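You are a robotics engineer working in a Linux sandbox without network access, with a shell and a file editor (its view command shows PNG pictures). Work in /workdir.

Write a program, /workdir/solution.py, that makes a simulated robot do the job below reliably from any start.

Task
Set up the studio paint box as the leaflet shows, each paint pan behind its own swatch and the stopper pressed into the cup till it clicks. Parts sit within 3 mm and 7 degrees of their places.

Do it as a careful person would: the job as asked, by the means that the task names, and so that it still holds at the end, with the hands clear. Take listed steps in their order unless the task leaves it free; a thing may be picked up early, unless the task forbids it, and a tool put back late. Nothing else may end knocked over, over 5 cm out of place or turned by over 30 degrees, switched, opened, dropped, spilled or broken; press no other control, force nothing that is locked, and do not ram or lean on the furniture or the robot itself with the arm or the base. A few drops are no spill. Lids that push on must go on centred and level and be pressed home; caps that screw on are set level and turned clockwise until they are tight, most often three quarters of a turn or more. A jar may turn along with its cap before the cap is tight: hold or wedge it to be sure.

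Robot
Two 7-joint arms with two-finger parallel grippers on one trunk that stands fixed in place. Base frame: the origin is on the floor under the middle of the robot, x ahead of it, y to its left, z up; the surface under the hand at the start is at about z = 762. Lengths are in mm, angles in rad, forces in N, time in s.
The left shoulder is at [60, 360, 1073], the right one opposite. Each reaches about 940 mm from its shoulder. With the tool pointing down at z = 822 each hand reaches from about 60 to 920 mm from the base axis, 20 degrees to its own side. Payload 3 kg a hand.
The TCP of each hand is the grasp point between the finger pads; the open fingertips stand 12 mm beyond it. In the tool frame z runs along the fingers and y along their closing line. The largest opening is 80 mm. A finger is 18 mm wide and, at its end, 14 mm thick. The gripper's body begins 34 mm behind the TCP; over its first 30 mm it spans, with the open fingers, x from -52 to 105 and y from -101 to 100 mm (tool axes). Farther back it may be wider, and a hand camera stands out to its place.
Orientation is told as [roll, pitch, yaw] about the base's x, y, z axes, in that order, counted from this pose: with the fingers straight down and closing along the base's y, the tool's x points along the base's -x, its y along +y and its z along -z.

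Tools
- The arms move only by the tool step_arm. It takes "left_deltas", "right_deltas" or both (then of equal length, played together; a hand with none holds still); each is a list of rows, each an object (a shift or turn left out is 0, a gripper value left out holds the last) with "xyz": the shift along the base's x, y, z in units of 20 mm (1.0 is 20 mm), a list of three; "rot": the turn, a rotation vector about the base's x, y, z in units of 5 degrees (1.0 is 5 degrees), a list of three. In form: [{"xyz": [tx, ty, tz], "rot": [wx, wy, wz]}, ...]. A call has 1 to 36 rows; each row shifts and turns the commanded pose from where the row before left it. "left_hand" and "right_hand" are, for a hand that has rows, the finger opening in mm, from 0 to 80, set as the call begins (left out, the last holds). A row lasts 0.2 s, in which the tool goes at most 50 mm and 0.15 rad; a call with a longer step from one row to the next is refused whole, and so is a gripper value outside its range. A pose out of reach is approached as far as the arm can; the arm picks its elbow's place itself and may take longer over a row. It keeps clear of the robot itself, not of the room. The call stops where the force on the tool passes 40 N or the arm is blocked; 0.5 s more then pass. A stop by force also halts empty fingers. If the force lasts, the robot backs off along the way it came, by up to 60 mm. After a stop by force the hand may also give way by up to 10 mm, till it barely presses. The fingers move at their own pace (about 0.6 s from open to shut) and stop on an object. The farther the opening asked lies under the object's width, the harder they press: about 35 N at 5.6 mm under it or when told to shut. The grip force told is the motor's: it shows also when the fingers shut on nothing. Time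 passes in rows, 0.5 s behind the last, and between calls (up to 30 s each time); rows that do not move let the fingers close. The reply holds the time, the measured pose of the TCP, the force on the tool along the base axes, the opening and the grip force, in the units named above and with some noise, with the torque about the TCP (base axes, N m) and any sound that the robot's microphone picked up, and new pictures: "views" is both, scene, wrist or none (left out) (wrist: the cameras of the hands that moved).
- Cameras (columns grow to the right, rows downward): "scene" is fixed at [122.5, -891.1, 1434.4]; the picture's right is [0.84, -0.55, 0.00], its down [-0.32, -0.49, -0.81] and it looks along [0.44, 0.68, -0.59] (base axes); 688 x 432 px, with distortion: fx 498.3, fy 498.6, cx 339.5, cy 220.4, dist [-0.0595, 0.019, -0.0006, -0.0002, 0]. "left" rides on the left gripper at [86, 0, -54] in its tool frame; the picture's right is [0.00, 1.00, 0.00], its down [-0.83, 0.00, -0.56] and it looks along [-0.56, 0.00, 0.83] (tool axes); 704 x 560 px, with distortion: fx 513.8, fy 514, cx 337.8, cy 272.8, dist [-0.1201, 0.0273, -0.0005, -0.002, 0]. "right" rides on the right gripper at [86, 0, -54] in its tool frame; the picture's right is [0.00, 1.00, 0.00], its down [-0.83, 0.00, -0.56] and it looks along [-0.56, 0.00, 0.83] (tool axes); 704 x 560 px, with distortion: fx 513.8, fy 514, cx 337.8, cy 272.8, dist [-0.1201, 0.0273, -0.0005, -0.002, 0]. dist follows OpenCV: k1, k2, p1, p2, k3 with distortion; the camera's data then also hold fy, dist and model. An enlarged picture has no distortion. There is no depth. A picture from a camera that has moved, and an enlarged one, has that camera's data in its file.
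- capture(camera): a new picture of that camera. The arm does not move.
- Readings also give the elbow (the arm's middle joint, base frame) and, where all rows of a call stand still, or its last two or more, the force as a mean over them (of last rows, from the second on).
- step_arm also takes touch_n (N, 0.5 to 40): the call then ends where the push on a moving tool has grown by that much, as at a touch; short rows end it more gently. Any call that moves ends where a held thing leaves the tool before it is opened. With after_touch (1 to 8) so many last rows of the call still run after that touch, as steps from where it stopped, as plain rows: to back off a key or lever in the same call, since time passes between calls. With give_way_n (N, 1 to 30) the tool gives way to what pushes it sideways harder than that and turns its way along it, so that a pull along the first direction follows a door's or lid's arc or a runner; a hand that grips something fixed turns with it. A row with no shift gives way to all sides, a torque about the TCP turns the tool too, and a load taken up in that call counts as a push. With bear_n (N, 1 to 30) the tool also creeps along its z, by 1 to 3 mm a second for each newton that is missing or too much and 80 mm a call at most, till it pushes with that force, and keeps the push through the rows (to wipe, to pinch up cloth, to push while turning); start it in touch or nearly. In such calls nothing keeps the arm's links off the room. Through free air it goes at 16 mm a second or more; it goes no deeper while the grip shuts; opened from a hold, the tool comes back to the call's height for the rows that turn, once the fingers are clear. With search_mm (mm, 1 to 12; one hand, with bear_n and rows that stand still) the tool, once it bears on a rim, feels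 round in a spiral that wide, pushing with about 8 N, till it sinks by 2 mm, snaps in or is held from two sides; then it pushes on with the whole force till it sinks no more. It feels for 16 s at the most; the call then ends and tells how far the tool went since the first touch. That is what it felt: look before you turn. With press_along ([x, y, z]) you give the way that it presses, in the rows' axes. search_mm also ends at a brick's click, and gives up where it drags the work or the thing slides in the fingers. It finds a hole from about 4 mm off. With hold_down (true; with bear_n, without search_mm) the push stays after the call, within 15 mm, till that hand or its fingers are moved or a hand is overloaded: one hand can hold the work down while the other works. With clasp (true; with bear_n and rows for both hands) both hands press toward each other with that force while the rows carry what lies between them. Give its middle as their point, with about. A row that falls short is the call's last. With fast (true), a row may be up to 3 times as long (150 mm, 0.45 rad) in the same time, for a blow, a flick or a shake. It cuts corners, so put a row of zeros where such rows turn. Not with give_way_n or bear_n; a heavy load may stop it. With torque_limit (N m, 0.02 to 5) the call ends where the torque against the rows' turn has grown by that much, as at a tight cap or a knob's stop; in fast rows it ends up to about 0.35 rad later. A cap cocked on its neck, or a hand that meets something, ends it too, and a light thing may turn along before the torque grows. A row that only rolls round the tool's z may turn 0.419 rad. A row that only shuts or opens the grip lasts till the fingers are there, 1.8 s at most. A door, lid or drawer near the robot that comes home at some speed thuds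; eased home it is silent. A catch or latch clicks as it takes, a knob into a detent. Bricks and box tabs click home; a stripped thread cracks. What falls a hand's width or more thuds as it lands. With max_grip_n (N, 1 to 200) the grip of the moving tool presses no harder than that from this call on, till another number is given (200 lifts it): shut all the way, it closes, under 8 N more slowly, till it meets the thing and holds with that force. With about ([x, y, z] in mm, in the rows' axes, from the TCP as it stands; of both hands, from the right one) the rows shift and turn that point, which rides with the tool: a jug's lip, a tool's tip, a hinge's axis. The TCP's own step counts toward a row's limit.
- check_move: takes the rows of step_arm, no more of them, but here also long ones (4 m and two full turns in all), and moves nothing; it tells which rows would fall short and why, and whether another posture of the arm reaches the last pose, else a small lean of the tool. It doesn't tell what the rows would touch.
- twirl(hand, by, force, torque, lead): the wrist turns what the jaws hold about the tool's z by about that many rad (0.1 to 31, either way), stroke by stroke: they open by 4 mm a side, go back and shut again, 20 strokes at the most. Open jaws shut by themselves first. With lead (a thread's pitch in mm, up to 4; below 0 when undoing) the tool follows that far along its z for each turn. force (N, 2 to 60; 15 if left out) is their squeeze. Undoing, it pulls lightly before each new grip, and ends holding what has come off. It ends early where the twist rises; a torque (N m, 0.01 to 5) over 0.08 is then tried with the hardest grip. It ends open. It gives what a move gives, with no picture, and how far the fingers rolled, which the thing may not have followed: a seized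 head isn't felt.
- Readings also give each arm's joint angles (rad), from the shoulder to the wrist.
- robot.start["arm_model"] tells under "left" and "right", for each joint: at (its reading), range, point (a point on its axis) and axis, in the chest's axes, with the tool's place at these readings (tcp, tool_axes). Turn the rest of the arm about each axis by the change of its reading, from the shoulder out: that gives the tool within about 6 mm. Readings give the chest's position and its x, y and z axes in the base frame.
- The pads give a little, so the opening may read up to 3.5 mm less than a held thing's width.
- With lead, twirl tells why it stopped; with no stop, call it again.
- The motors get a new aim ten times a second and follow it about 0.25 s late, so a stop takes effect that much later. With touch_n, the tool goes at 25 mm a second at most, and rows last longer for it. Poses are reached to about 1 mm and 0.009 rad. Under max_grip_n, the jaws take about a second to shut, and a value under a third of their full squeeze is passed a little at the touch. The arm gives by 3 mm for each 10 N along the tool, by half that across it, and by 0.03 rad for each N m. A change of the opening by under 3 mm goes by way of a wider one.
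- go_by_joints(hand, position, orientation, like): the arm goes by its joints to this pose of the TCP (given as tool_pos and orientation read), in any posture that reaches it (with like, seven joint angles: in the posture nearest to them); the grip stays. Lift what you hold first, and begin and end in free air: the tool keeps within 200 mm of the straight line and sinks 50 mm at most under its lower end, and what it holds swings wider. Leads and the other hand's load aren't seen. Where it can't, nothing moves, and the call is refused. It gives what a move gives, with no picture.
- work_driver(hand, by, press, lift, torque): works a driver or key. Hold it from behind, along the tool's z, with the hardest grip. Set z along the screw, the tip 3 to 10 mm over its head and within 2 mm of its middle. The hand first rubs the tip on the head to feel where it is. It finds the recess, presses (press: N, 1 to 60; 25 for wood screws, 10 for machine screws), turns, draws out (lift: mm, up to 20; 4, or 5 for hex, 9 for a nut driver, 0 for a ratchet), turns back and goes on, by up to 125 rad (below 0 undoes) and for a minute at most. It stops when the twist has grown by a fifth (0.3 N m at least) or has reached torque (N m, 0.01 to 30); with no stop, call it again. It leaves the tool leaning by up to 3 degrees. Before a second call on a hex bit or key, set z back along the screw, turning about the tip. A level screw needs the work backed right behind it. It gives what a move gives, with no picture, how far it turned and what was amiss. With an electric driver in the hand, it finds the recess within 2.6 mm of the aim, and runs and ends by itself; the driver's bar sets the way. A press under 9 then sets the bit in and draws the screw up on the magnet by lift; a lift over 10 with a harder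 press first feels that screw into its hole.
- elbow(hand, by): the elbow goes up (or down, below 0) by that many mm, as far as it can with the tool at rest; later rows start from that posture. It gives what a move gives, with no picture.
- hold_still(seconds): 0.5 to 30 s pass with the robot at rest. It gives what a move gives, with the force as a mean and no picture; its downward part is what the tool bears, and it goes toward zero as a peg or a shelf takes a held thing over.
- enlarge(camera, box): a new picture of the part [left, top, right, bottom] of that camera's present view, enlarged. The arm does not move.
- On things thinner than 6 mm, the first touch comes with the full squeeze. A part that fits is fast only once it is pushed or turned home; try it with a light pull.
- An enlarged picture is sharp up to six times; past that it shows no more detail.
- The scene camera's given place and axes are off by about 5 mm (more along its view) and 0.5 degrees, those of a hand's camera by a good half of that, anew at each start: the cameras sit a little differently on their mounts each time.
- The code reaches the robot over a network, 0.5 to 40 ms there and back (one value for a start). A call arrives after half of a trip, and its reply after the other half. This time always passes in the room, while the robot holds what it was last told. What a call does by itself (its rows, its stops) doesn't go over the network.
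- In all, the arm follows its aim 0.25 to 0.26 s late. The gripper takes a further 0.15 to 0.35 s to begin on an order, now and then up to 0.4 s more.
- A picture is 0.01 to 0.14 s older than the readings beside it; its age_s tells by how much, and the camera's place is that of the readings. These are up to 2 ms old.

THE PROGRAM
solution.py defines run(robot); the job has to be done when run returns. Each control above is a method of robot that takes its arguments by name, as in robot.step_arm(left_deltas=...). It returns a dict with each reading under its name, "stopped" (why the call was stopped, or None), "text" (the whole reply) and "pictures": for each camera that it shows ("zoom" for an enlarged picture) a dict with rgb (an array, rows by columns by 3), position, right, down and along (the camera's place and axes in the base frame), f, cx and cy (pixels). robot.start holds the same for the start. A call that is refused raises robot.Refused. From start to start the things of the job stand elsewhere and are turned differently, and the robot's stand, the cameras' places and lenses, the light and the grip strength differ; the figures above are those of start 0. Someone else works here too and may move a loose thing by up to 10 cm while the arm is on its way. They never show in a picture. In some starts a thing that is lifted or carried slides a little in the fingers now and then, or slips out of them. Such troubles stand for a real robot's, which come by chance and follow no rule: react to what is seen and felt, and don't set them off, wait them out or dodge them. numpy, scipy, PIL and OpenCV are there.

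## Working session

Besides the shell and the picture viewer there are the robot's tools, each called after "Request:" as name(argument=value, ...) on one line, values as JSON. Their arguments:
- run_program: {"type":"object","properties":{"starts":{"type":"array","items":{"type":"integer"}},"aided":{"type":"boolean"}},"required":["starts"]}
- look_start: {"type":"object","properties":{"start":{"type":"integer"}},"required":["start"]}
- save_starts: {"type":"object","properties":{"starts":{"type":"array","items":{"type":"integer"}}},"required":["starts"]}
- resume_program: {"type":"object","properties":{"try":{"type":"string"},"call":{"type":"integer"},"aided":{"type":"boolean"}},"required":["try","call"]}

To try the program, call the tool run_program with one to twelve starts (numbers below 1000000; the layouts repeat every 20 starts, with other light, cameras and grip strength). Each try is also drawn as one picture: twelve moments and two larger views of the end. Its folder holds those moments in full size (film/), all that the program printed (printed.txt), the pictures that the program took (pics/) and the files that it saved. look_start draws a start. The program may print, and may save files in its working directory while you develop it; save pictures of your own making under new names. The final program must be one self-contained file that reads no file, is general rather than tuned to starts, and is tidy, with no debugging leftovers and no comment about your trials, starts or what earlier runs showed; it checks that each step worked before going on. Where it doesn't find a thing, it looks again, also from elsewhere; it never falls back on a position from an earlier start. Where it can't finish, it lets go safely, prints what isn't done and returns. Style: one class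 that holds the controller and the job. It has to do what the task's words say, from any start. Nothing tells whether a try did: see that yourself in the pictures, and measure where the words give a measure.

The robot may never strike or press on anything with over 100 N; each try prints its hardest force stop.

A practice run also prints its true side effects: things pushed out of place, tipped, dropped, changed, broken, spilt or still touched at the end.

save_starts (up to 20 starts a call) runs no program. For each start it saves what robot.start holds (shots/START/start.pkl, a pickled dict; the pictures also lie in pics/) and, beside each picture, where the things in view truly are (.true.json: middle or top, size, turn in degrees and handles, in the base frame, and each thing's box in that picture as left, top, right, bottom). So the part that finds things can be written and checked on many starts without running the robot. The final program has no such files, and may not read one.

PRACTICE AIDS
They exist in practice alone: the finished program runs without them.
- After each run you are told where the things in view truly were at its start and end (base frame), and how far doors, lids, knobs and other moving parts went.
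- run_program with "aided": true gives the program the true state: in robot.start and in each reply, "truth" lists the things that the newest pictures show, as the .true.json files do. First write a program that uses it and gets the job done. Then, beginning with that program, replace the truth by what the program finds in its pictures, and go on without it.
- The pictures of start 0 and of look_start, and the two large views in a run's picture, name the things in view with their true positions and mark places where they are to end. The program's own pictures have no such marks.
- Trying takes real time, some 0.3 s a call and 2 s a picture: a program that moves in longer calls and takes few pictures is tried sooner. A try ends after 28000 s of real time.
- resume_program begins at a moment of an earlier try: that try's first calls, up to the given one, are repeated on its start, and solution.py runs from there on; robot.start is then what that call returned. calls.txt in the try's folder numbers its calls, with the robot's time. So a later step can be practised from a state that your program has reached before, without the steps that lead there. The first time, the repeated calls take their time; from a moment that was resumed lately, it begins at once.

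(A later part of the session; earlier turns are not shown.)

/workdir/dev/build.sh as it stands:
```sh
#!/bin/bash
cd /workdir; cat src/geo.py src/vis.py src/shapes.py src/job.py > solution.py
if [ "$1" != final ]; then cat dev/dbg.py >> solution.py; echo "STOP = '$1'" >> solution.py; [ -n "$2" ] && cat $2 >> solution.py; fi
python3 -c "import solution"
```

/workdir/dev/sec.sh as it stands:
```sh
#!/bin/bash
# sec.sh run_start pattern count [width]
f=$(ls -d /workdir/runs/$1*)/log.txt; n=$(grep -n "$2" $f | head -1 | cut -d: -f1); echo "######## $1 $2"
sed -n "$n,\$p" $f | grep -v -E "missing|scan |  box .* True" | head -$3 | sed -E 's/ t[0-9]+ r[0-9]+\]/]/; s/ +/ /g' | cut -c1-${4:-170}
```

Request:
run_program(starts=[141,145,146,148,152,155,157,159], aided=true)

```text
start 141: the program ran to its end; ended at 666 s after 421 calls; force stops 0; side effects: none; picture: runs/013_start141/film.png
truly, at the start (base frame, mm): studio paint box middle [619.0, -246.0, 781.0], turned -90.0 degrees; yellow paint pan middle [540.0, -501.0, 778.0], turned 133.0 degrees; orange paint pan middle [559.0, 16.0, 778.0], turned -92.0 degrees; red paint pan middle [625.0, -38.0, 778.0], turned -90.0 degrees; pink paint pan middle [559.0, 124.0, 778.0], turned -95.0 degrees; purple paint pan middle [548.0, -598.0, 778.0], turned 9.0 degrees; blue paint pan middle [625.0, 70.0, 778.0], turned -93.0 degrees; teal paint pan middle [559.0, -38.0, 778.0], turned -85.0 degrees; green paint pan middle [559.0, -550.0, 778.0], turned -91.0 degrees; beige paint pan middle [625.0, 16.0, 778.0], turned -86.0 degrees; brown paint pan middle [559.0, -442.0, 778.0], turned -94.0 degrees; black paint pan middle [559.0, 70.0, 778.0], turned -88.0 degrees; white paint pan middle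 [622.0, 141.0, 778.0], turned -77.0 degrees; mixing dish middle [662.0, -447.0, 779.0], turned 57.0 degrees; water cup middle [652.0, -533.0, 789.0], turned -90.0 degrees; studio paintbrush middle [685.0, 40.0, 782.0], turned 180.0 degrees
truly, at the end (base frame, mm): studio paint box middle [619.0, -246.0, 781.0], turned -89.0 degrees; yellow paint pan middle [636.0, -130.0, 787.0], turned 90.0 degrees; orange paint pan middle [636.0, -162.0, 787.0], turned -89.0 degrees; red paint pan middle [636.0, -192.0, 787.0], turned -89.0 degrees; pink paint pan middle [636.0, -223.0, 787.0], turned -89.0 degrees; purple paint pan middle [637.0, -254.0, 787.0], turned -89.0 degrees; blue paint pan middle [637.0, -285.0, 787.0], turned -89.0 degrees; teal paint pan middle [571.0, -131.0, 787.0], turned -90.0 degrees; green paint pan middle [572.0, -162.0, 787.0], turned -89.0 degrees; beige paint pan middle [572.0, -193.0, 787.0], turned -89.0 degrees; brown paint pan middle [572.0, -223.0, 787.0], turned -89.0 degrees; black paint pan middle [573.0, -254.0, 787.0], turned -89.0 degrees; white paint pan middle [573.0, -286.0, 787.0], turned -90.0 degrees; mixing dish middle [570.0, -344.0, 787.0], turned 90.0 degrees; water cup middle [638.0, -345.0, 797.0], turned -97.0 degrees; studio paintbrush middle [689.0, -205.0, 799.0], turned 1.0 degrees
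The paint box is set up.

start 145: the program ran to its end; ended at 890 s after 591 calls; force stops 0; side effects: none; picture: runs/013_start145/film.png
truly, at the start (base frame, mm): studio paint box middle [751.0, -186.0, 781.0], turned -91.0 degrees; yellow paint pan middle [709.0, -446.0, 778.0], turned -87.0 degrees; orange paint pan middle [709.0, 66.0, 778.0], turned -92.0 degrees; red paint pan middle [775.0, 12.0, 778.0], turned -90.0 degrees; pink paint pan middle [709.0, 174.0, 778.0], turned -95.0 degrees; purple paint pan middle [709.0, -554.0, 778.0], turned -95.0 degrees; blue paint pan middle [775.0, 120.0, 778.0], turned -93.0 degrees; teal paint pan middle [709.0, 12.0, 778.0], turned -85.0 degrees; green paint pan middle [709.0, -500.0, 778.0], turned -91.0 degrees; beige paint pan middle [775.0, 66.0, 778.0], turned -86.0 degrees; brown paint pan middle [709.0, -392.0, 778.0], turned -94.0 degrees; black paint pan middle [709.0, 120.0, 778.0], turned -88.0 degrees; white paint pan middle [775.0, 174.0, 778.0], turned -89.0 degrees; mixing dish middle [807.0, -380.0, 779.0], turned -37.0 degrees; water cup middle [802.0, -483.0, 789.0], turned -90.0 degrees; studio paintbrush middle [835.0, 90.0, 782.0], turned 180.0 degrees
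truly, at the end (base frame, mm): studio paint box middle [751.0, -186.0, 781.0], turned -91.0 degrees; yellow paint pan middle [771.0, -70.0, 787.0], turned -91.0 degrees; orange paint pan middle [771.0, -101.0, 787.0], turned -91.0 degrees; red paint pan middle [769.0, -132.0, 787.0], turned -91.0 degrees; pink paint pan middle [769.0, -164.0, 787.0], turned -91.0 degrees; purple paint pan middle [769.0, -194.0, 787.0], turned -91.0 degrees; blue paint pan middle [768.0, -225.0, 787.0], turned 89.0 degrees; teal paint pan middle [707.0, -69.0, 786.0], turned -91.0 degrees; green paint pan middle [707.0, -100.0, 786.0], turned -91.0 degrees; beige paint pan middle [705.0, -131.0, 786.0], turned -91.0 degrees; brown paint pan middle [705.0, -162.0, 786.0], turned -91.0 degrees; black paint pan middle [704.0, -193.0, 786.0], turned -91.0 degrees; white paint pan middle [705.0, -224.0, 786.0], turned -91.0 degrees; mixing dish middle [700.0, -283.0, 787.0], turned 89.0 degrees; water cup middle [767.0, -285.0, 797.0], turned -75.0 degrees; studio paintbrush middle [821.0, -147.0, 799.0], turned -1.0 degrees
The paint box is set up.

start 146: the program ran to its end; ended at 772 s after 418 calls; force stops 0; side effects: none; picture: runs/013_start146/film.png
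truly, at the start (base frame, mm): studio paint box middle [567.0, -190.0, 781.0], turned -90.0 degrees; yellow paint pan middle [509.0, -446.0, 778.0], turned -87.0 degrees; orange paint pan middle [509.0, 66.0, 778.0], turned -92.0 degrees; red paint pan middle [575.0, -4.0, 778.0], turned -118.0 degrees; pink paint pan middle [509.0, 174.0, 778.0], turned -95.0 degrees; purple paint pan middle [509.0, -554.0, 778.0], turned -95.0 degrees; blue paint pan middle [575.0, 120.0, 778.0], turned -93.0 degrees; teal paint pan middle [509.0, 12.0, 778.0], turned -85.0 degrees; green paint pan middle [516.0, -496.0, 778.0], turned -41.0 degrees; beige paint pan middle [575.0, 66.0, 778.0], turned -86.0 degrees; brown paint pan middle [509.0, -392.0, 778.0], turned -94.0 degrees; black paint pan middle [509.0, 120.0, 778.0], turned -88.0 degrees; white paint pan middle [575.0, 174.0, 778.0], turned -89.0 degrees; mixing dish middle [594.0, -383.0, 779.0], turned 54.0 degrees; water cup middle [622.0, -477.0, 789.0], turned -12.0 degrees; studio paintbrush middle [635.0, 90.0, 782.0], turned 180.0 degrees
truly, at the end (base frame, mm): studio paint box middle [567.0, -190.0, 781.0], turned -90.0 degrees; yellow paint pan middle [584.0, -74.0, 787.0], turned -90.0 degrees; orange paint pan middle [585.0, -105.0, 787.0], turned -90.0 degrees; red paint pan middle [585.0, -136.0, 787.0], turned -90.0 degrees; pink paint pan middle [584.0, -168.0, 787.0], turned -90.0 degrees; purple paint pan middle [585.0, -198.0, 787.0], turned -90.0 degrees; blue paint pan middle [585.0, -229.0, 787.0], turned -90.0 degrees; teal paint pan middle [521.0, -74.0, 787.0], turned -90.0 degrees; green paint pan middle [521.0, -105.0, 787.0], turned 90.0 degrees; beige paint pan middle [521.0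, -136.0, 787.0], turned -90.0 degrees; brown paint pan middle [521.0, -167.0, 787.0], turned -90.0 degrees; black paint pan middle [521.0, -198.0, 787.0], turned -90.0 degrees; white paint pan middle [521.0, -229.0, 787.0], turned -90.0 degrees; mixing dish middle [516.0, -289.0, 787.0], turned 90.0 degrees; water cup middle [586.0, -288.0, 797.0], turned 16.0 degrees; studio paintbrush middle [623.0, -152.0, 791.0], turned 180.0 degrees
Cannot go on: the brush cannot be put in its place
Not done: brush

start 148: the program ran to its end; ended at 787 s after 500 calls; force stops 0; side effects: none; picture: runs/013_start148/film.png
truly, at the start (base frame, mm): studio paint box middle [663.0, -235.0, 781.0], turned -92.0 degrees; yellow paint pan middle [611.0, -480.0, 778.0], turned -86.0 degrees; orange paint pan middle [609.0, 16.0, 778.0], turned -92.0 degrees; red paint pan middle [675.0, -38.0, 778.0], turned -90.0 degrees; pink paint pan middle [609.0, 124.0, 778.0], turned -95.0 degrees; purple paint pan middle [612.0, -588.0, 778.0], turned -94.0 degrees; blue paint pan middle [691.0, 71.0, 778.0], turned -45.0 degrees; teal paint pan middle [609.0, -38.0, 778.0], turned -85.0 degrees; green paint pan middle [602.0, -541.0, 778.0], turned -63.0 degrees; beige paint pan middle [675.0, 16.0, 778.0], turned -86.0 degrees; brown paint pan middle [611.0, -426.0, 778.0], turned -93.0 degrees; black paint pan middle [609.0, 70.0, 778.0], turned -88.0 degrees; white paint pan middle [675.0, 124.0, 778.0], turned -89.0 degrees; mixing dish middle [704.0, -439.0, 779.0], turned -89.0 degrees; water cup middle [705.0, -517.0, 789.0], turned -89.0 degrees; studio paintbrush middle [735.0, 40.0, 782.0], turned -180.0 degrees
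truly, at the end (base frame, mm): studio paint box middle [664.0, -235.0, 781.0], turned -92.0 degrees; yellow paint pan middle [685.0, -120.0, 787.0], turned -92.0 degrees; orange paint pan middle [684.0, -150.0, 787.0], turned -92.0 degrees; red paint pan middle [684.0, -181.0, 787.0], turned -92.0 degrees; pink paint pan middle [683.0, -212.0, 787.0], turned -92.0 degrees; purple paint pan middle [682.0, -243.0, 787.0], turned -92.0 degrees; blue paint pan middle [681.0, -274.0, 787.0], turned -91.0 degrees; teal paint pan middle [621.0, -118.0, 787.0], turned -92.0 degrees; green paint pan middle [621.0, -148.0, 787.0], turned -92.0 degrees; beige paint pan middle [620.0, -179.0, 787.0], turned 89.0 degrees; brown paint pan middle [619.0, -210.0, 787.0], turned -91.0 degrees; black paint pan middle [618.0, -241.0, 787.0], turned -92.0 degrees; white paint pan middle [617.0, -272.0, 786.0], turned 88.0 degrees; mixing dish middle [611.0, -331.0, 787.0], turned -92.0 degrees; water cup middle [679.0, -334.0, 797.0], turned -76.0 degrees; studio paintbrush middle [736.0, -197.0, 799.0], turned 178.0 degrees
The paint box is set up.

start 152: the program ran to its end; ended at 634 s after 417 calls; force stops 0; side effects: none; picture: runs/013_start152/film.png
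truly, at the start (base frame, mm): studio paint box middle [589.0, -251.0, 781.0], turned -88.0 degrees; yellow paint pan middle [579.0, -498.0, 778.0], turned 93.0 degrees; orange paint pan middle [559.0, 16.0, 778.0], turned -92.0 degrees; red paint pan middle [625.0, -38.0, 778.0], turned -90.0 degrees; pink paint pan middle [559.0, 124.0, 778.0], turned -95.0 degrees; purple paint pan middle [559.0, -604.0, 778.0], turned -95.0 degrees; blue paint pan middle [625.0, 70.0, 778.0], turned -93.0 degrees; teal paint pan middle [559.0, -38.0, 778.0], turned -85.0 degrees; green paint pan middle [559.0, -550.0, 778.0], turned -91.0 degrees; beige paint pan middle [625.0, 16.0, 778.0], turned -86.0 degrees; brown paint pan middle [559.0, -442.0, 778.0], turned -94.0 degrees; black paint pan middle [559.0, 70.0, 778.0], turned -88.0 degrees; white paint pan middle [625.0, 124.0, 778.0], turned -89.0 degrees; mixing dish middle [668.0, -454.0, 779.0], turned 81.0 degrees; water cup middle [652.0, -533.0, 789.0], turned -90.0 degrees; studio paintbrush middle [685.0, 40.0, 782.0], turned 180.0 degrees
truly, at the end (base frame, mm): studio paint box middle [589.0, -251.0, 781.0], turned -88.0 degrees; yellow paint pan middle [604.0, -135.0, 786.0], turned 92.0 degrees; orange paint pan middle [604.0, -165.0, 786.0], turned -88.0 degrees; red paint pan middle [605.0, -197.0, 786.0], turned -88.0 degrees; pink paint pan middle [606.0, -227.0, 786.0], turned -88.0 degrees; purple paint pan middle [607.0, -259.0, 786.0], turned -89.0 degrees; blue paint pan middle [608.0, -290.0, 786.0], turned -89.0 degrees; teal paint pan middle [539.0, -137.0, 785.0], turned -88.0 degrees; green paint pan middle [540.0, -167.0, 785.0], turned -88.0 degrees; beige paint pan middle [541.0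, -199.0, 785.0], turned -89.0 degrees; brown paint pan middle [542.0, -230.0, 785.0], turned -88.0 degrees; black paint pan middle [543.0, -260.0, 785.0], turned -89.0 degrees; white paint pan middle [544.0, -292.0, 785.0], turned -89.0 degrees; mixing dish middle [541.0, -351.0, 785.0], turned 92.0 degrees; water cup middle [610.0, -349.0, 797.0], turned -74.0 degrees; studio paintbrush middle [658.0, -210.0, 799.0], turned -178.0 degrees
The paint box is set up.

start 155: the program ran to its end; ended at 1235 s after 637 calls; force stops 0; side effects: none; picture: runs/013_start155/film.png
truly, at the start (base frame, mm): studio paint box middle [561.0, -183.0, 781.0], turned -92.0 degrees; yellow paint pan middle [509.0, -446.0, 778.0], turned -87.0 degrees; orange paint pan middle [509.0, 66.0, 778.0], turned -92.0 degrees; red paint pan middle [575.0, 12.0, 778.0], turned -90.0 degrees; pink paint pan middle [509.0, 174.0, 778.0], turned -95.0 degrees; purple paint pan middle [509.0, -554.0, 778.0], turned -95.0 degrees; blue paint pan middle [575.0, 120.0, 778.0], turned -93.0 degrees; teal paint pan middle [509.0, 12.0, 778.0], turned -85.0 degrees; green paint pan middle [509.0, -500.0, 778.0], turned -91.0 degrees; beige paint pan middle [575.0, 66.0, 778.0], turned -86.0 degrees; brown paint pan middle [509.0, -392.0, 778.0], turned -94.0 degrees; black paint pan middle [509.0, 120.0, 778.0], turned -88.0 degrees; white paint pan middle [584.0, 190.0, 778.0], turned 42.0 degrees; mixing dish middle [588.0, -402.0, 779.0], turned -1.0 degrees; water cup middle [602.0, -483.0, 789.0], turned -90.0 degrees; studio paintbrush middle [635.0, 90.0, 782.0], turned 180.0 degrees
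truly, at the end (base frame, mm): studio paint box middle [561.0, -183.0, 781.0], turned -92.0 degrees; yellow paint pan middle [583.0, -67.0, 787.0], turned -92.0 degrees; orange paint pan middle [582.0, -99.0, 787.0], turned -92.0 degrees; red paint pan middle [580.0, -130.0, 787.0], turned -92.0 degrees; pink paint pan middle [580.0, -161.0, 787.0], turned -92.0 degrees; purple paint pan middle [579.0, -191.0, 787.0], turned -92.0 degrees; blue paint pan middle [577.0, -222.0, 787.0], turned -92.0 degrees; teal paint pan middle [518.0, -65.0, 787.0], turned -92.0 degrees; green paint pan middle [518.0, -96.0, 787.0], turned -92.0 degrees; beige paint pan middle [516.0, -127.0, 787.0], turned -92.0 degrees; brown paint pan middle [516.0, -158.0, 787.0], turned -92.0 degrees; black paint pan middle [514.0, -189.0, 787.0], turned -92.0 degrees; white paint pan middle [513.0, -221.0, 787.0], turned -92.0 degrees; mixing dish middle [507.0, -279.0, 787.0], turned 88.0 degrees; water cup middle [575.0, -281.0, 797.0], turned -69.0 degrees; studio paintbrush middle [618.0, -147.0, 791.0], turned 178.0 degrees
Cannot go on: the brush cannot be put in its place
Not done: brush

start 157: the program ran to its end; ended at 1339 s after 602 calls; force stops 0; side effects: none; picture: runs/013_start157/film.png
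truly, at the start (base frame, mm): studio paint box middle [627.0, -197.0, 781.0], turned -91.0 degrees; yellow paint pan middle [609.0, -446.0, 778.0], turned -87.0 degrees; orange paint pan middle [609.0, 84.0, 778.0], turned -92.0 degrees; red paint pan middle [674.0, 30.0, 778.0], turned -90.0 degrees; pink paint pan middle [609.0, 192.0, 778.0], turned -95.0 degrees; purple paint pan middle [626.0, -564.0, 778.0], turned -129.0 degrees; blue paint pan middle [675.0, 138.0, 778.0], turned -93.0 degrees; teal paint pan middle [608.0, 30.0, 778.0], turned -85.0 degrees; green paint pan middle [609.0, -500.0, 778.0], turned -91.0 degrees; beige paint pan middle [675.0, 84.0, 778.0], turned -86.0 degrees; brown paint pan middle [609.0, -392.0, 778.0], turned -94.0 degrees; black paint pan middle [609.0, 138.0, 778.0], turned -88.0 degrees; white paint pan middle [675.0, 192.0, 778.0], turned -89.0 degrees; mixing dish middle [719.0, -431.0, 779.0], turned -3.0 degrees; water cup middle [720.0, -495.0, 789.0], turned 1.0 degrees; studio paintbrush middle [735.0, 108.0, 782.0], turned 180.0 degrees
truly, at the end (base frame, mm): studio paint box middle [629.0, -197.0, 781.0], turned -90.0 degrees; yellow paint pan middle [647.0, -81.0, 786.0], turned -90.0 degrees; orange paint pan middle [647.0, -112.0, 786.0], turned -91.0 degrees; red paint pan middle [647.0, -142.0, 786.0], turned 90.0 degrees; pink paint pan middle [647.0, -174.0, 786.0], turned -90.0 degrees; purple paint pan middle [647.0, -204.0, 786.0], turned -90.0 degrees; blue paint pan middle [647.0, -236.0, 786.0], turned -90.0 degrees; teal paint pan middle [583.0, -81.0, 785.0], turned -90.0 degrees; green paint pan middle [583.0, -111.0, 785.0], turned -90.0 degrees; beige paint pan middle [583.0,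 -143.0, 785.0], turned -90.0 degrees; brown paint pan middle [583.0, -174.0, 785.0], turned -90.0 degrees; black paint pan middle [583.0, -204.0, 785.0], turned -90.0 degrees; white paint pan middle [583.0, -236.0, 785.0], turned -90.0 degrees; mixing dish middle [579.0, -294.0, 785.0], turned 90.0 degrees; water cup middle [647.0, -295.0, 797.0], turned 16.0 degrees; studio paintbrush middle [609.0, -168.0, 789.0], turned 0.0 degrees
Cannot go on: the brush cannot be put in its place
Not done: brush

start 159: the program ran to its end; ended at 923 s after 544 calls; force stops 0; side effects: none; picture: runs/013_start159/film.png
truly, at the start (base frame, mm): studio paint box middle [648.0, -135.0, 781.0], turned -91.0 degrees; yellow paint pan middle [609.0, -396.0, 778.0], turned -87.0 degrees; orange paint pan middle [609.0, 116.0, 778.0], turned -92.0 degrees; red paint pan middle [675.0, 62.0, 778.0], turned -90.0 degrees; pink paint pan middle [609.0, 224.0, 778.0], turned -95.0 degrees; purple paint pan middle [609.0, -504.0, 778.0], turned -95.0 degrees; blue paint pan middle [675.0, 170.0, 778.0], turned -93.0 degrees; teal paint pan middle [609.0, 62.0, 778.0], turned -85.0 degrees; green paint pan middle [609.0, -450.0, 778.0], turned -91.0 degrees; beige paint pan middle [687.0, 122.0, 778.0], turned -165.0 degrees; brown paint pan middle [609.0, -342.0, 778.0], turned -94.0 degrees; black paint pan middle [609.0, 170.0, 778.0], turned -88.0 degrees; white paint pan middle [675.0, 224.0, 778.0], turned -89.0 degrees; mixing dish middle [704.0, -338.0, 779.0], turned -144.0 degrees; water cup middle [702.0, -433.0, 789.0], turned -90.0 degrees; studio paintbrush middle [735.0, 140.0, 782.0], turned 180.0 degrees
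truly, at the end (base frame, mm): studio paint box middle [649.0, -135.0, 782.0], turned -91.0 degrees; yellow paint pan middle [671.0, -20.0, 788.0], turned -91.0 degrees; orange paint pan middle [670.0, -51.0, 788.0], turned -91.0 degrees; red paint pan middle [669.0, -82.0, 787.0], turned -91.0 degrees; pink paint pan middle [668.0, -113.0, 787.0], turned -91.0 degrees; purple paint pan middle [667.0, -143.0, 787.0], turned -91.0 degrees; blue paint pan middle [667.0, -175.0, 787.0], turned -91.0 degrees; teal paint pan middle [606.0, -18.0, 786.0], turned -92.0 degrees; green paint pan middle [605.0, -49.0, 786.0], turned -92.0 degrees; beige paint pan middle [605.0, -80.0, 786.0], turned 88.0 degrees; brown paint pan middle [604.0, -111.0, 786.0], turned -91.0 degrees; black paint pan middle [603.0, -142.0, 786.0], turned -92.0 degrees; white paint pan middle [603.0, -173.0, 785.0], turned 88.0 degrees; mixing dish middle [597.0, -232.0, 785.0], turned -92.0 degrees; water cup middle [665.0, -234.0, 797.0], turned -79.0 degrees; studio paintbrush middle [719.0, -97.0, 800.0], turned 177.0 degrees
The paint box is set up.
```

```bash
cd /workdir; for d in runs/013_*; do echo $d; grep -E "DROP|Trying|UNWIND|thud|Cannot" $d/log.txt | grep -v "was dropped" | sed -E 's/ t[0-9]+ r[0-9]+\]/]/; s/ \(.*//; s/Trying again: the//' | uniq -c | awk '{$1=($1>1?$1"x":"")}1' | tr '\n' ';' | cut -c1-700; echo; done; cd dev; bash sec.sh 013_start146 "DROP brush" 5;  bash sec.sh 013_start155 "DROP brush" 5; bash sec.sh 013_start157 "DROP brush" 5
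```

```text
runs/013_start141
 [263] DROP white pan rough; [337] DROP cup rough; [381] DROP brush plain;

runs/013_start145
 blue pan slipped out of the fingers; [204] DROP blue pan plain; [401] DROP white pan plain; [455] DROP cup plain; [488] DROP stopper plain; [547] DROP brush plain;

runs/013_start146
 [187] DROP green pan plain; [264] DROP white pan plain; [295] DROP dish plain; [382] DROP brush plain;11x brush cannot be gripped where it lies; Cannot go on: the brush cannot be put in its place;

runs/013_start148
 green pan is not between the fingers; [215] DROP green pan plain; [245] DROP beige pan rough; [344] DROP white pan rough; [458] DROP brush plain;

runs/013_start152
 [286] DROP dish plain; [334] DROP stopper plain; [378] DROP brush plain;

runs/013_start155
 [147] DROP pink pan plain; [194] UNWIND right [-1.21, 0.6, 1.92, 2.29, -0.46, 1.46, 0.44] [-0.41, -0.46, 0.02, 2.73, 0.01, 0.87, -0.4] None; [385] DROP white pan plain; [481] DROP cup plain; [510] DROP stopper plain; [554] UNWIND right [1.23, -0.93, -1.39, 2.5, -0.83, 1.18, -1.64] [0.5, -0.71, -0.89, 2.7, -0.63, 1.03, 0.11] None; [561] UNWIND right [1.21, -0.64, -1.47, 2.66, -0.69, 0.82, -1.71] [0.36, -0.62, -0.77, 2.71, -0.52, 0.97, 0.01] None; stopper is not between the fingers; [569] UNWIND right [1.25, -0.72, -1.7, 2.8, -0.3, 0.55, -0.98] [0.35, -0.61, -0.76, 2.71, -0.5, 0.96, -0.0] None; [601] DROP brush plain;11x brush cannot be gripped where it lies; Cannot go on: the brush cannot be

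runs/013_start157
 [107] DROP red pan plain; [145] UNWIND right [1.82, 0.64, -1.03, 2.35, -0.32, 0.72, -1.0] [-0.4, -0.46, 0.01, 2.74, 0.01, 0.87, -0.4] None; [300] DROP black pan plain;2x black pan cannot be reached round; [390] UNWIND right [1.62, 0.1, -1.09, 2.06, 0.07, 1.37, -0.07] [-0.41, -0.46, 0.02, 2.74, 0.01, 0.87, -0.4] None; [483] DROP dish rough; [564] DROP brush plain;11x brush cannot be gripped where it lies; Cannot go on: the brush cannot be put in its place;

runs/013_start159
 [186] DROP blue pan plain; [308] DROP white pan plain; [379] DROP dish rough; [424] DROP cup plain; [453] DROP stopper plain; [499] DROP brush plain;

######## 013_start146 DROP brush
[382] DROP brush plain (567.6 -150.8 818.6 y-90.3 t11.7) [23.1 -0. -0. ]
Trying again: the brush was dropped
[387] see BRUSH brush (623.5 -151.9 789.2 y-90.1 t0.0) s0.97/0.98 v0.96 [ 0.3 -1.8 -3.7] [(0.11, 'brush')]
[387] plan brush None 6.7s
[387] plan brush None 8.5s
######## 013_start155 DROP brush
[601] DROP brush plain (587.2 -143.7 816.6 y-92.3 t11.7) [23.1 -0.8 -0. ]
Trying again: the brush was dropped
[606] see BRUSH brush (619.1 -146.8 789.6 y-92.0 t0.0) s0.97/0.97 v0.95 [ 0.7 1.4 -3.5] [(0.14, 'brush')]
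[606] plan brush None 6.3s
[606] plan brush None 6.3s
######## 013_start157 DROP brush
[564] DROP brush plain (638.3 -131.6 816.2 y-90.0 t8.0) [-10.7 -26.4 0. ]
Trying again: the brush was dropped
[570] see BRUSH brush (608.7 -167.2 787.5 y-90.0 t0.0) s0.96/0.97 v0.89 [ 0.9 1.3 -4.8] [(0.12, 'brush')]
[570] plan brush None 8.0s
[570] plan brush None 8.0s
```

```bash
cd /workdir/dev; bash sec.sh 013_start155 "DROP stopper" 60 175 | grep -v "None top" | head -32; bash sec.sh 013_start157 "DROP black" 60 175 | grep -v "None top" | head -34; for s in 141 145 148 152 159; do bash sec.sh 013_start$s "DROP brush" 4 | grep -E "DROP brush p|see|plan"; done
```

```text
######## 013_start155 DROP stopper
[510] DROP stopper plain (574.8 -324.1 823.7 y48.4 t0.2) [-3.5 28.5 1.2]
Trying again: the stopper was dropped
[516] see STOPPER None (564.5 -339.8 763.5 y-0.0 t1.6) s0.26/0.33 v0.56 [-0.5 4.3 -8.6] []
[522] tumbled stopper pics 518 520 522 [ 568.8 -346.1] 42 (564.4 -350.8 785.1 y178.2 t132.6) s0.73 m0.64 v0.73 top 0.73 8s
[528] tumbled stopper pics 524 526 528 [ 564.7 -342.6] 8 (564.6 -350.8 785.3 y179.6 t134.3) s0.78 m0.70 v0.76 top 0.78 10s
[528] plan stopper right w43 open 55/55 cost 26.7 pick (564.7 -344.1 785.3 y-90.4 t1.6) put (413.1 -331.9 786.3 y57.9 t45.0) RELAY t90 5.1s
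[536] shut 41.6 (564.5 -343.1 785.6 y-90.4 t1.7) 0.5 -0.1 right [0.8, 0.58, -0.67, 2.31, 0.86, 0.48, 1.0]
[540] let go (415.6 -329.0 781.5 y-17.7 t89.9) (413.1 -333.1 786.3 y58.0 t45.1) [1.002, 0.51, -0.661, 2.45, -0.211, 0.925, -0.52]
[553] tumbled stopper pics 549 551 553 [ 415.6 -329. ] 42 (419.0 -330.9 778.6 y-36.9 t79.9) s0.57 m0.45 v0.69 top 0.57 7s
[554] UNWIND right [1.23, -0.93, -1.39, 2.5, -0.83, 1.18, -1.64] [0.5, -0.71, -0.89, 2.7, -0.63, 1.03, 0.11] None (400.8 -498.2 1001.2 y0.0 t0.2)
[560] tumbled stopper pics 556 558 560 [ 412.6 -339.7] 8 (418.7 -329.5 781.2 y-33.3 t88.6) s0.66 m0.54 v0.70 top 0.66 8s
[560] plan stopper right w16 open 28/28 cost 29.2 pick (408.2 -350.3 788.0 y44.5 t35.7) put (415.9 -327.6 788.5 y57.9 t45.0) RELAY t15 1.3s
[561] UNWIND right [1.21, -0.64, -1.47, 2.66, -0.69, 0.82, -1.71] [0.36, -0.62, -0.77, 2.71, -0.52, 0.97, 0.01] None (399.9 -500.7 999.4 y-0.0 t0.1)
[566] shut 0.1 (409.9 -351.3 787.1 y44.7 t35.6) 0.8 0.1 right [1.58, -0.76, -2.08, 2.75, -0.38, 0.35, -1.03]
Trying again: the stopper is not between the fingers
[569] UNWIND right [1.25, -0.72, -1.7, 2.8, -0.3, 0.55, -0.98] [0.35, -0.61, -0.76, 2.71, -0.5, 0.96, -0.0] None (399.8 -500.7 998.2 y0.1 t0.2)
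[572] see STOPPER stopper (424.1 -311.5 758.3 y0.0 t0.0) s0.98/0.98 v0.64 [ 4. 1.5 -13.8] [(0.07, 'stopper')]
[572] plan stopper right w16 open 28/28 cost 0.1 pick (424.1 -311.5 783.5 y60.0 t0.0) put (575.5 -281.6 834.3 y57.9 t0.1) 0.2s
[574] see STOPPER stopper (423.8 -311.5 759.4 y0.0 t0.0) s0.98/0.98 v0.64 [-0.3 -0. 1.1] [(0.11, 'stopper')]
[574] plan stopper right w16 open 28/28 cost 0.1 pick (423.8 -311.5 784.6 y60.0 t0.0) put (575.5 -281.6 834.3 y57.9 t0.1) 0.3s
[579] shut 14.7 (423.6 -310.6 784.8 y60.1 t0.0) 1.0 -0.1 right [0.72, 0.26, -0.42, 2.76, 0.66, 0.18, -1.39]
[585] in fingers fit (574.5 -282.9 823.7 y58.1 t1.3) s0.95 v0.36 n1 moved [-0.6 -1. 1.3] slid [ 1.4 -0.1 -1. ] [ 0. -1.2 0.1] w 14.7
[589] settle 4 [-0. -0.1 -0.1] [0. 0.1 0.4]
[590] step: stopped in row 10 (right hand): the force on the tool changed by as mu snap (577.0 -279.4 834.1 y58.3 t1.3) [-0.6, -0.2, 0.5] 14.7
[590] lowered stopper short 1.3 [0.3 0.9] True [-0.6, -0.2, 0.5]
[591] step: (577.4 -279.2 833.8 y58.1 t1.1) [-4.1, -2.6, 15.2] 14.7
[594] see STOPPER stopper (575.9 -280.8 808.5 y58.1 t0.2) s0.91/0.92 v0.48 [-0.7 -0.2 -1.1] [(0.06, 'stopper')]
[594] SEAT stopper True [-0.9 0.1 -0.1]
[594] == brush right [0.89, 0.33, -0.71, 2.3, 0.34, 0.64, -1.09]
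[594] plan brush right w9 open 21/21 cost 2.8 pick (636.2 104.2 783.6 y90.1 t0.0) put (632.6 -131.7 804.3 y87.9 t11.9) 0.2s
[596] see BRUSH brush (635.4 90.8 781.8 y-90.1 t0.0) s0.95/0.89 v0.80 [-0.9 0.5 1.2] [(0.24, 'brush')]
######## 013_start157 DROP black
[300] DROP black pan plain (592.6 -61.8 813.4 y0.4 t0.6) [ -2.4 -28.5 0. ]
Trying again: the black pan was dropped
[305] see WHITE_PAN white pan (558.8 -11.7 759.5 y125.0 t0.0) s0.97/0.97 v1.00 [ 1.1 5. -11.8] [(0.1, 'white'), (0.47, 'beige')]
[306] see PAN None (558.9 -11.6 759.3 y125.0 t0.0) s0.54/0.54 v1.00 [ 1.1 5.1 -12.1] []
[309] see WHITE_PAN white pan (559.0 -12.0 760.1 y124.9 t0.0) s0.97/0.97 v1.00 [ -1.2 7. -11.2] [(0.1, 'white'), (0.47, 'beige')]
[310] see PAN None (559.0 -12.0 760.0 y124.9 t0.0) s0.53/0.53 v1.00 [ -1.2 7. -11.3] []
[311] see PAN None (616.8 -39.4 769.4 y90.1 t0.6) s0.59/0.62 v0.83 [ -0.4 7.9 -18.5] [(0.34, 'white'), (0.37, 'beige')]
[317] tumbled black pan pics 313 315 317 [588.5 -37.6] 42 (559.0 -11.2 776.1 y125.0 t178.8) s0.69 m0.57 v0.73 top 0.69 TRUE [559.0, -12.0, 768.0] t180 [ 0.2 0.7 -0.5] 9s
[323] tumbled black pan pics 319 321 323 [559.2 -11.3] 8 (559.0 -11.7 776.5 y-54.9 t179.2) s0.92 m0.81 v0.71 top 0.92 TRUE [559.0, -12.0, 768.0] t180 [ 0.1 0.4 -0.1] 9s
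[323] plan black pan right w26 open 38/38 cost 29.7 pick (553.5 -3.8 777.8 y124.4 t44.6) put (489.4 -93.9 791.6 y59.4 t30.0) RELAY t105 2.5s
Trying again: the black pan cannot be reached round
[331] see WHITE_PAN white pan (559.1 -11.3 759.3 y125.0 t0.0) s0.96/0.97 v1.00 [ 2.6 1.3 -12.1] [(0.09, 'white'), (0.47, 'beige')]
[332] see PAN None (559.1 -11.2 758.9 y125.0 t0.0) s0.58/0.58 v1.00 [ 2.7 1.3 -12.5] []
[335] see WHITE_PAN white pan (558.7 -11.2 759.1 y125.0 t0.0) s0.98/0.97 v1.00 [ -1.2 2.9 -12.2] [(0.13, 'white'), (0.49, 'beige')]
[336] see PAN None (558.7 -11.1 758.7 y124.9 t0.0) s0.57/0.58 v1.00 [ -1.2 3. -12.6] []
[342] tumbled black pan pics 338 340 342 [559. -11.7] 42 (559.3 -11.6 776.6 y125.1 t179.4) s0.74 m0.64 v0.71 top 0.74 TRUE [559.0, -12.0, 768.0] t180 [ 0.4 0.4 -0.1] 12s
[348] tumbled black pan pics 344 346 348 [559.4 -11.6] 8 (559.2 -11.8 776.7 y125.3 t179.1) s0.90 m0.78 v0.71 top 0.90 TRUE [559.0, -12.0, 768.0] t180 [0.3 0.3 0. ] 9s
[348] plan black pan left w26 open 38/38 cost 30.4 pick (555.3 -6.3 780.1 y-55.0 t29.3) put (487.9 -96.3 789.4 y-120.6 t45.0) RELAY t105 2.6s
Trying again: the black pan cannot be reached round
[357] see WHITE_PAN white pan (560.5 -12.0 758.2 y124.9 t1.7) s0.79/0.92 v1.00 [ 3.2 -3.2 -13.1] [(0.07, 'white'), (0.5, 'beige')]
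[360] see WHITE_PAN white pan (560.1 -13.5 757.6 y125.6 t5.0) s0.93/0.97 v1.00 [ -0.4 -5.4 -13.8] [(0.06, 'white'), (0.5, 'beige')]
[366] tumbled black pan pics 362 364 366 [559.2 -11.8] 42 (559.7 -11.5 777.1 y-55.0 t179.2) s0.82 m0.70 v0.71 top 0.82 TRUE [559.0, -12.0, 768.0] t180 [0.5 0.5 0.4] 11s
[372] tumbled black pan pics 368 370 372 [559.5 -11.5] 8 (559.7 -11.8 777.2 y124.9 t179.9) s0.85 m0.71 v0.71 top 0.85 TRUE [559.0, -12.0, 768.0] t180 [0.7 0.2 0.6] 7s
[372] plan black pan right w38 open 46/50 cost 31.7 pick (554.1 -15.7 780.6 y34.9 t29.9) put (488.7 -93.6 783.6 y89.4 t45.0) RELAY t105 2.1s
[379] shut 37.0 (554.0 -15.2 779.8 y34.9 t29.9) 0.2 0.7 right [0.46, 0.68, 0.27, 2.22, 0.59, -0.32, -0.6]
[383] let go (489.3 -94.7 775.8 y-0.4 t104.9) (489.4 -93.2 783.2 y89.9 t45.1) [1.426, 0.848, -0.721, 1.953, -0.031, 1.077, -0.805]
[390] UNWIND right [1.62, 0.1, -1.09, 2.06, 0.07, 1.37, -0.07] [-0.41, -0.46, 0.02, 2.74, 0.01, 0.87, -0.4] None (400.7 -500.0 999.7 y-0.1 t0.1)
[393] see WHITE_PAN white pan (488.1 -91.9 768.0 y-0.4 t11.6) s0.56/0.79 v1.00 [ 0.1 4.6 -3.3] [(0.04, 'white'), (0.43, 'beige')]
[399] tumbled black pan pics 395 397 399 [489.3 -94.7] 42 (488.8 -91.6 773.2 y0.0 t89.5) s0.66 m0.56 v0.80 top 0.66 TRUE [489.0, -100.0, 773.0] t90 [-0.2 -0.2 0.3] 10s
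[381] DROP brush plain (665.7 -207.2 818.0 y-89.3 t12.1) [23.1 0.2 -0. ]
[386] see BRUSH brush (688.9 -206.9 796.4 y-89.5 t0.0) s0.98/0.98 v0.82 [0.6 2.5 1.8] [(0.12, 'brush')]
[386] plan brush right w9 open 21/21 cost 7.0 pick (687.1 -192.9 804.2 y90.5 t12.0) put (687.3 -192.1 808.9 y90.4 t8.0) 0.4s
[547] DROP brush plain (680.7 -99.0 818.8 y-91.4 t2.2) [ 23.8 -14.7 0.1]
[552] see BRUSH brush (707.5 -116.9 797.7 y-91.5 t0.0) s0.96/0.99 v0.96 [-1.5 0.4 4.1] [(0.12, 'brush')]
[552] plan brush right w9 open 21/21 cost 16.4 pick (709.6 -38.9 807.4 y88.5 t0.0) put (822.0 -69.0 810.4 y88.9 t7.9) 9.5s
[458] DROP brush plain (673.2 -167.4 816.9 y-91.1 t11.3) [ -7.9 -26. -0. ]
[463] see BRUSH brush (670.3 -187.1 798.7 y-91.5 t0.0) s0.99/0.99 v0.98 [-3. -1.5 5.6] [(0.11, 'brush')]
[463] plan brush right w9 open 21/21 cost 7.2 pick (669.5 -173.0 806.7 y88.5 t8.0) put (733.0 -182.5 808.9 y88.4 t11.9) 0.2s
[378] DROP brush plain (607.0 -160.3 817.9 y-88.6 t0.3) [ -9.9 -25.1 -0. ]
[383] see BRUSH brush (597.7 -184.0 797.7 y-87.8 t0.0) s0.99/0.99 v0.97 [-2.5 1.2 5.7] [(0.1, 'brush')]
[383] plan brush right w9 open 21/21 cost 6.8 pick (597.2 -170.0 807.4 y92.2 t0.0) put (657.2 -195.9 810.8 y91.6 t0.9) 6.0s
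[499] DROP brush plain (660.1 -68.1 819.7 y-91.2 t4.7) [ -9.4 -25.8 0.1]
[505] see BRUSH brush (655.7 -77.4 799.8 y-91.3 t0.0) s0.98/0.98 v0.97 [-3.3 1.5 7.1] [(0.15, 'brush')]
[505] plan brush right w9 open 21/21 cost 6.8 pick (654.9 -63.4 807.7 y88.7 t8.0) put (718.9 -82.9 811.1 y88.9 t5.1) 0.4s
```

```bash
cd /workdir && bash dev/build.sh final && wc -l solution.py && awk 'length>120' solution.py | head && python -m pyflakes solution.py; ls runs | tail -5
```

```text
1393 solution.py
013_start148
013_start152
013_start155
013_start157
013_start159
python3.13: No module named pyflakes
```

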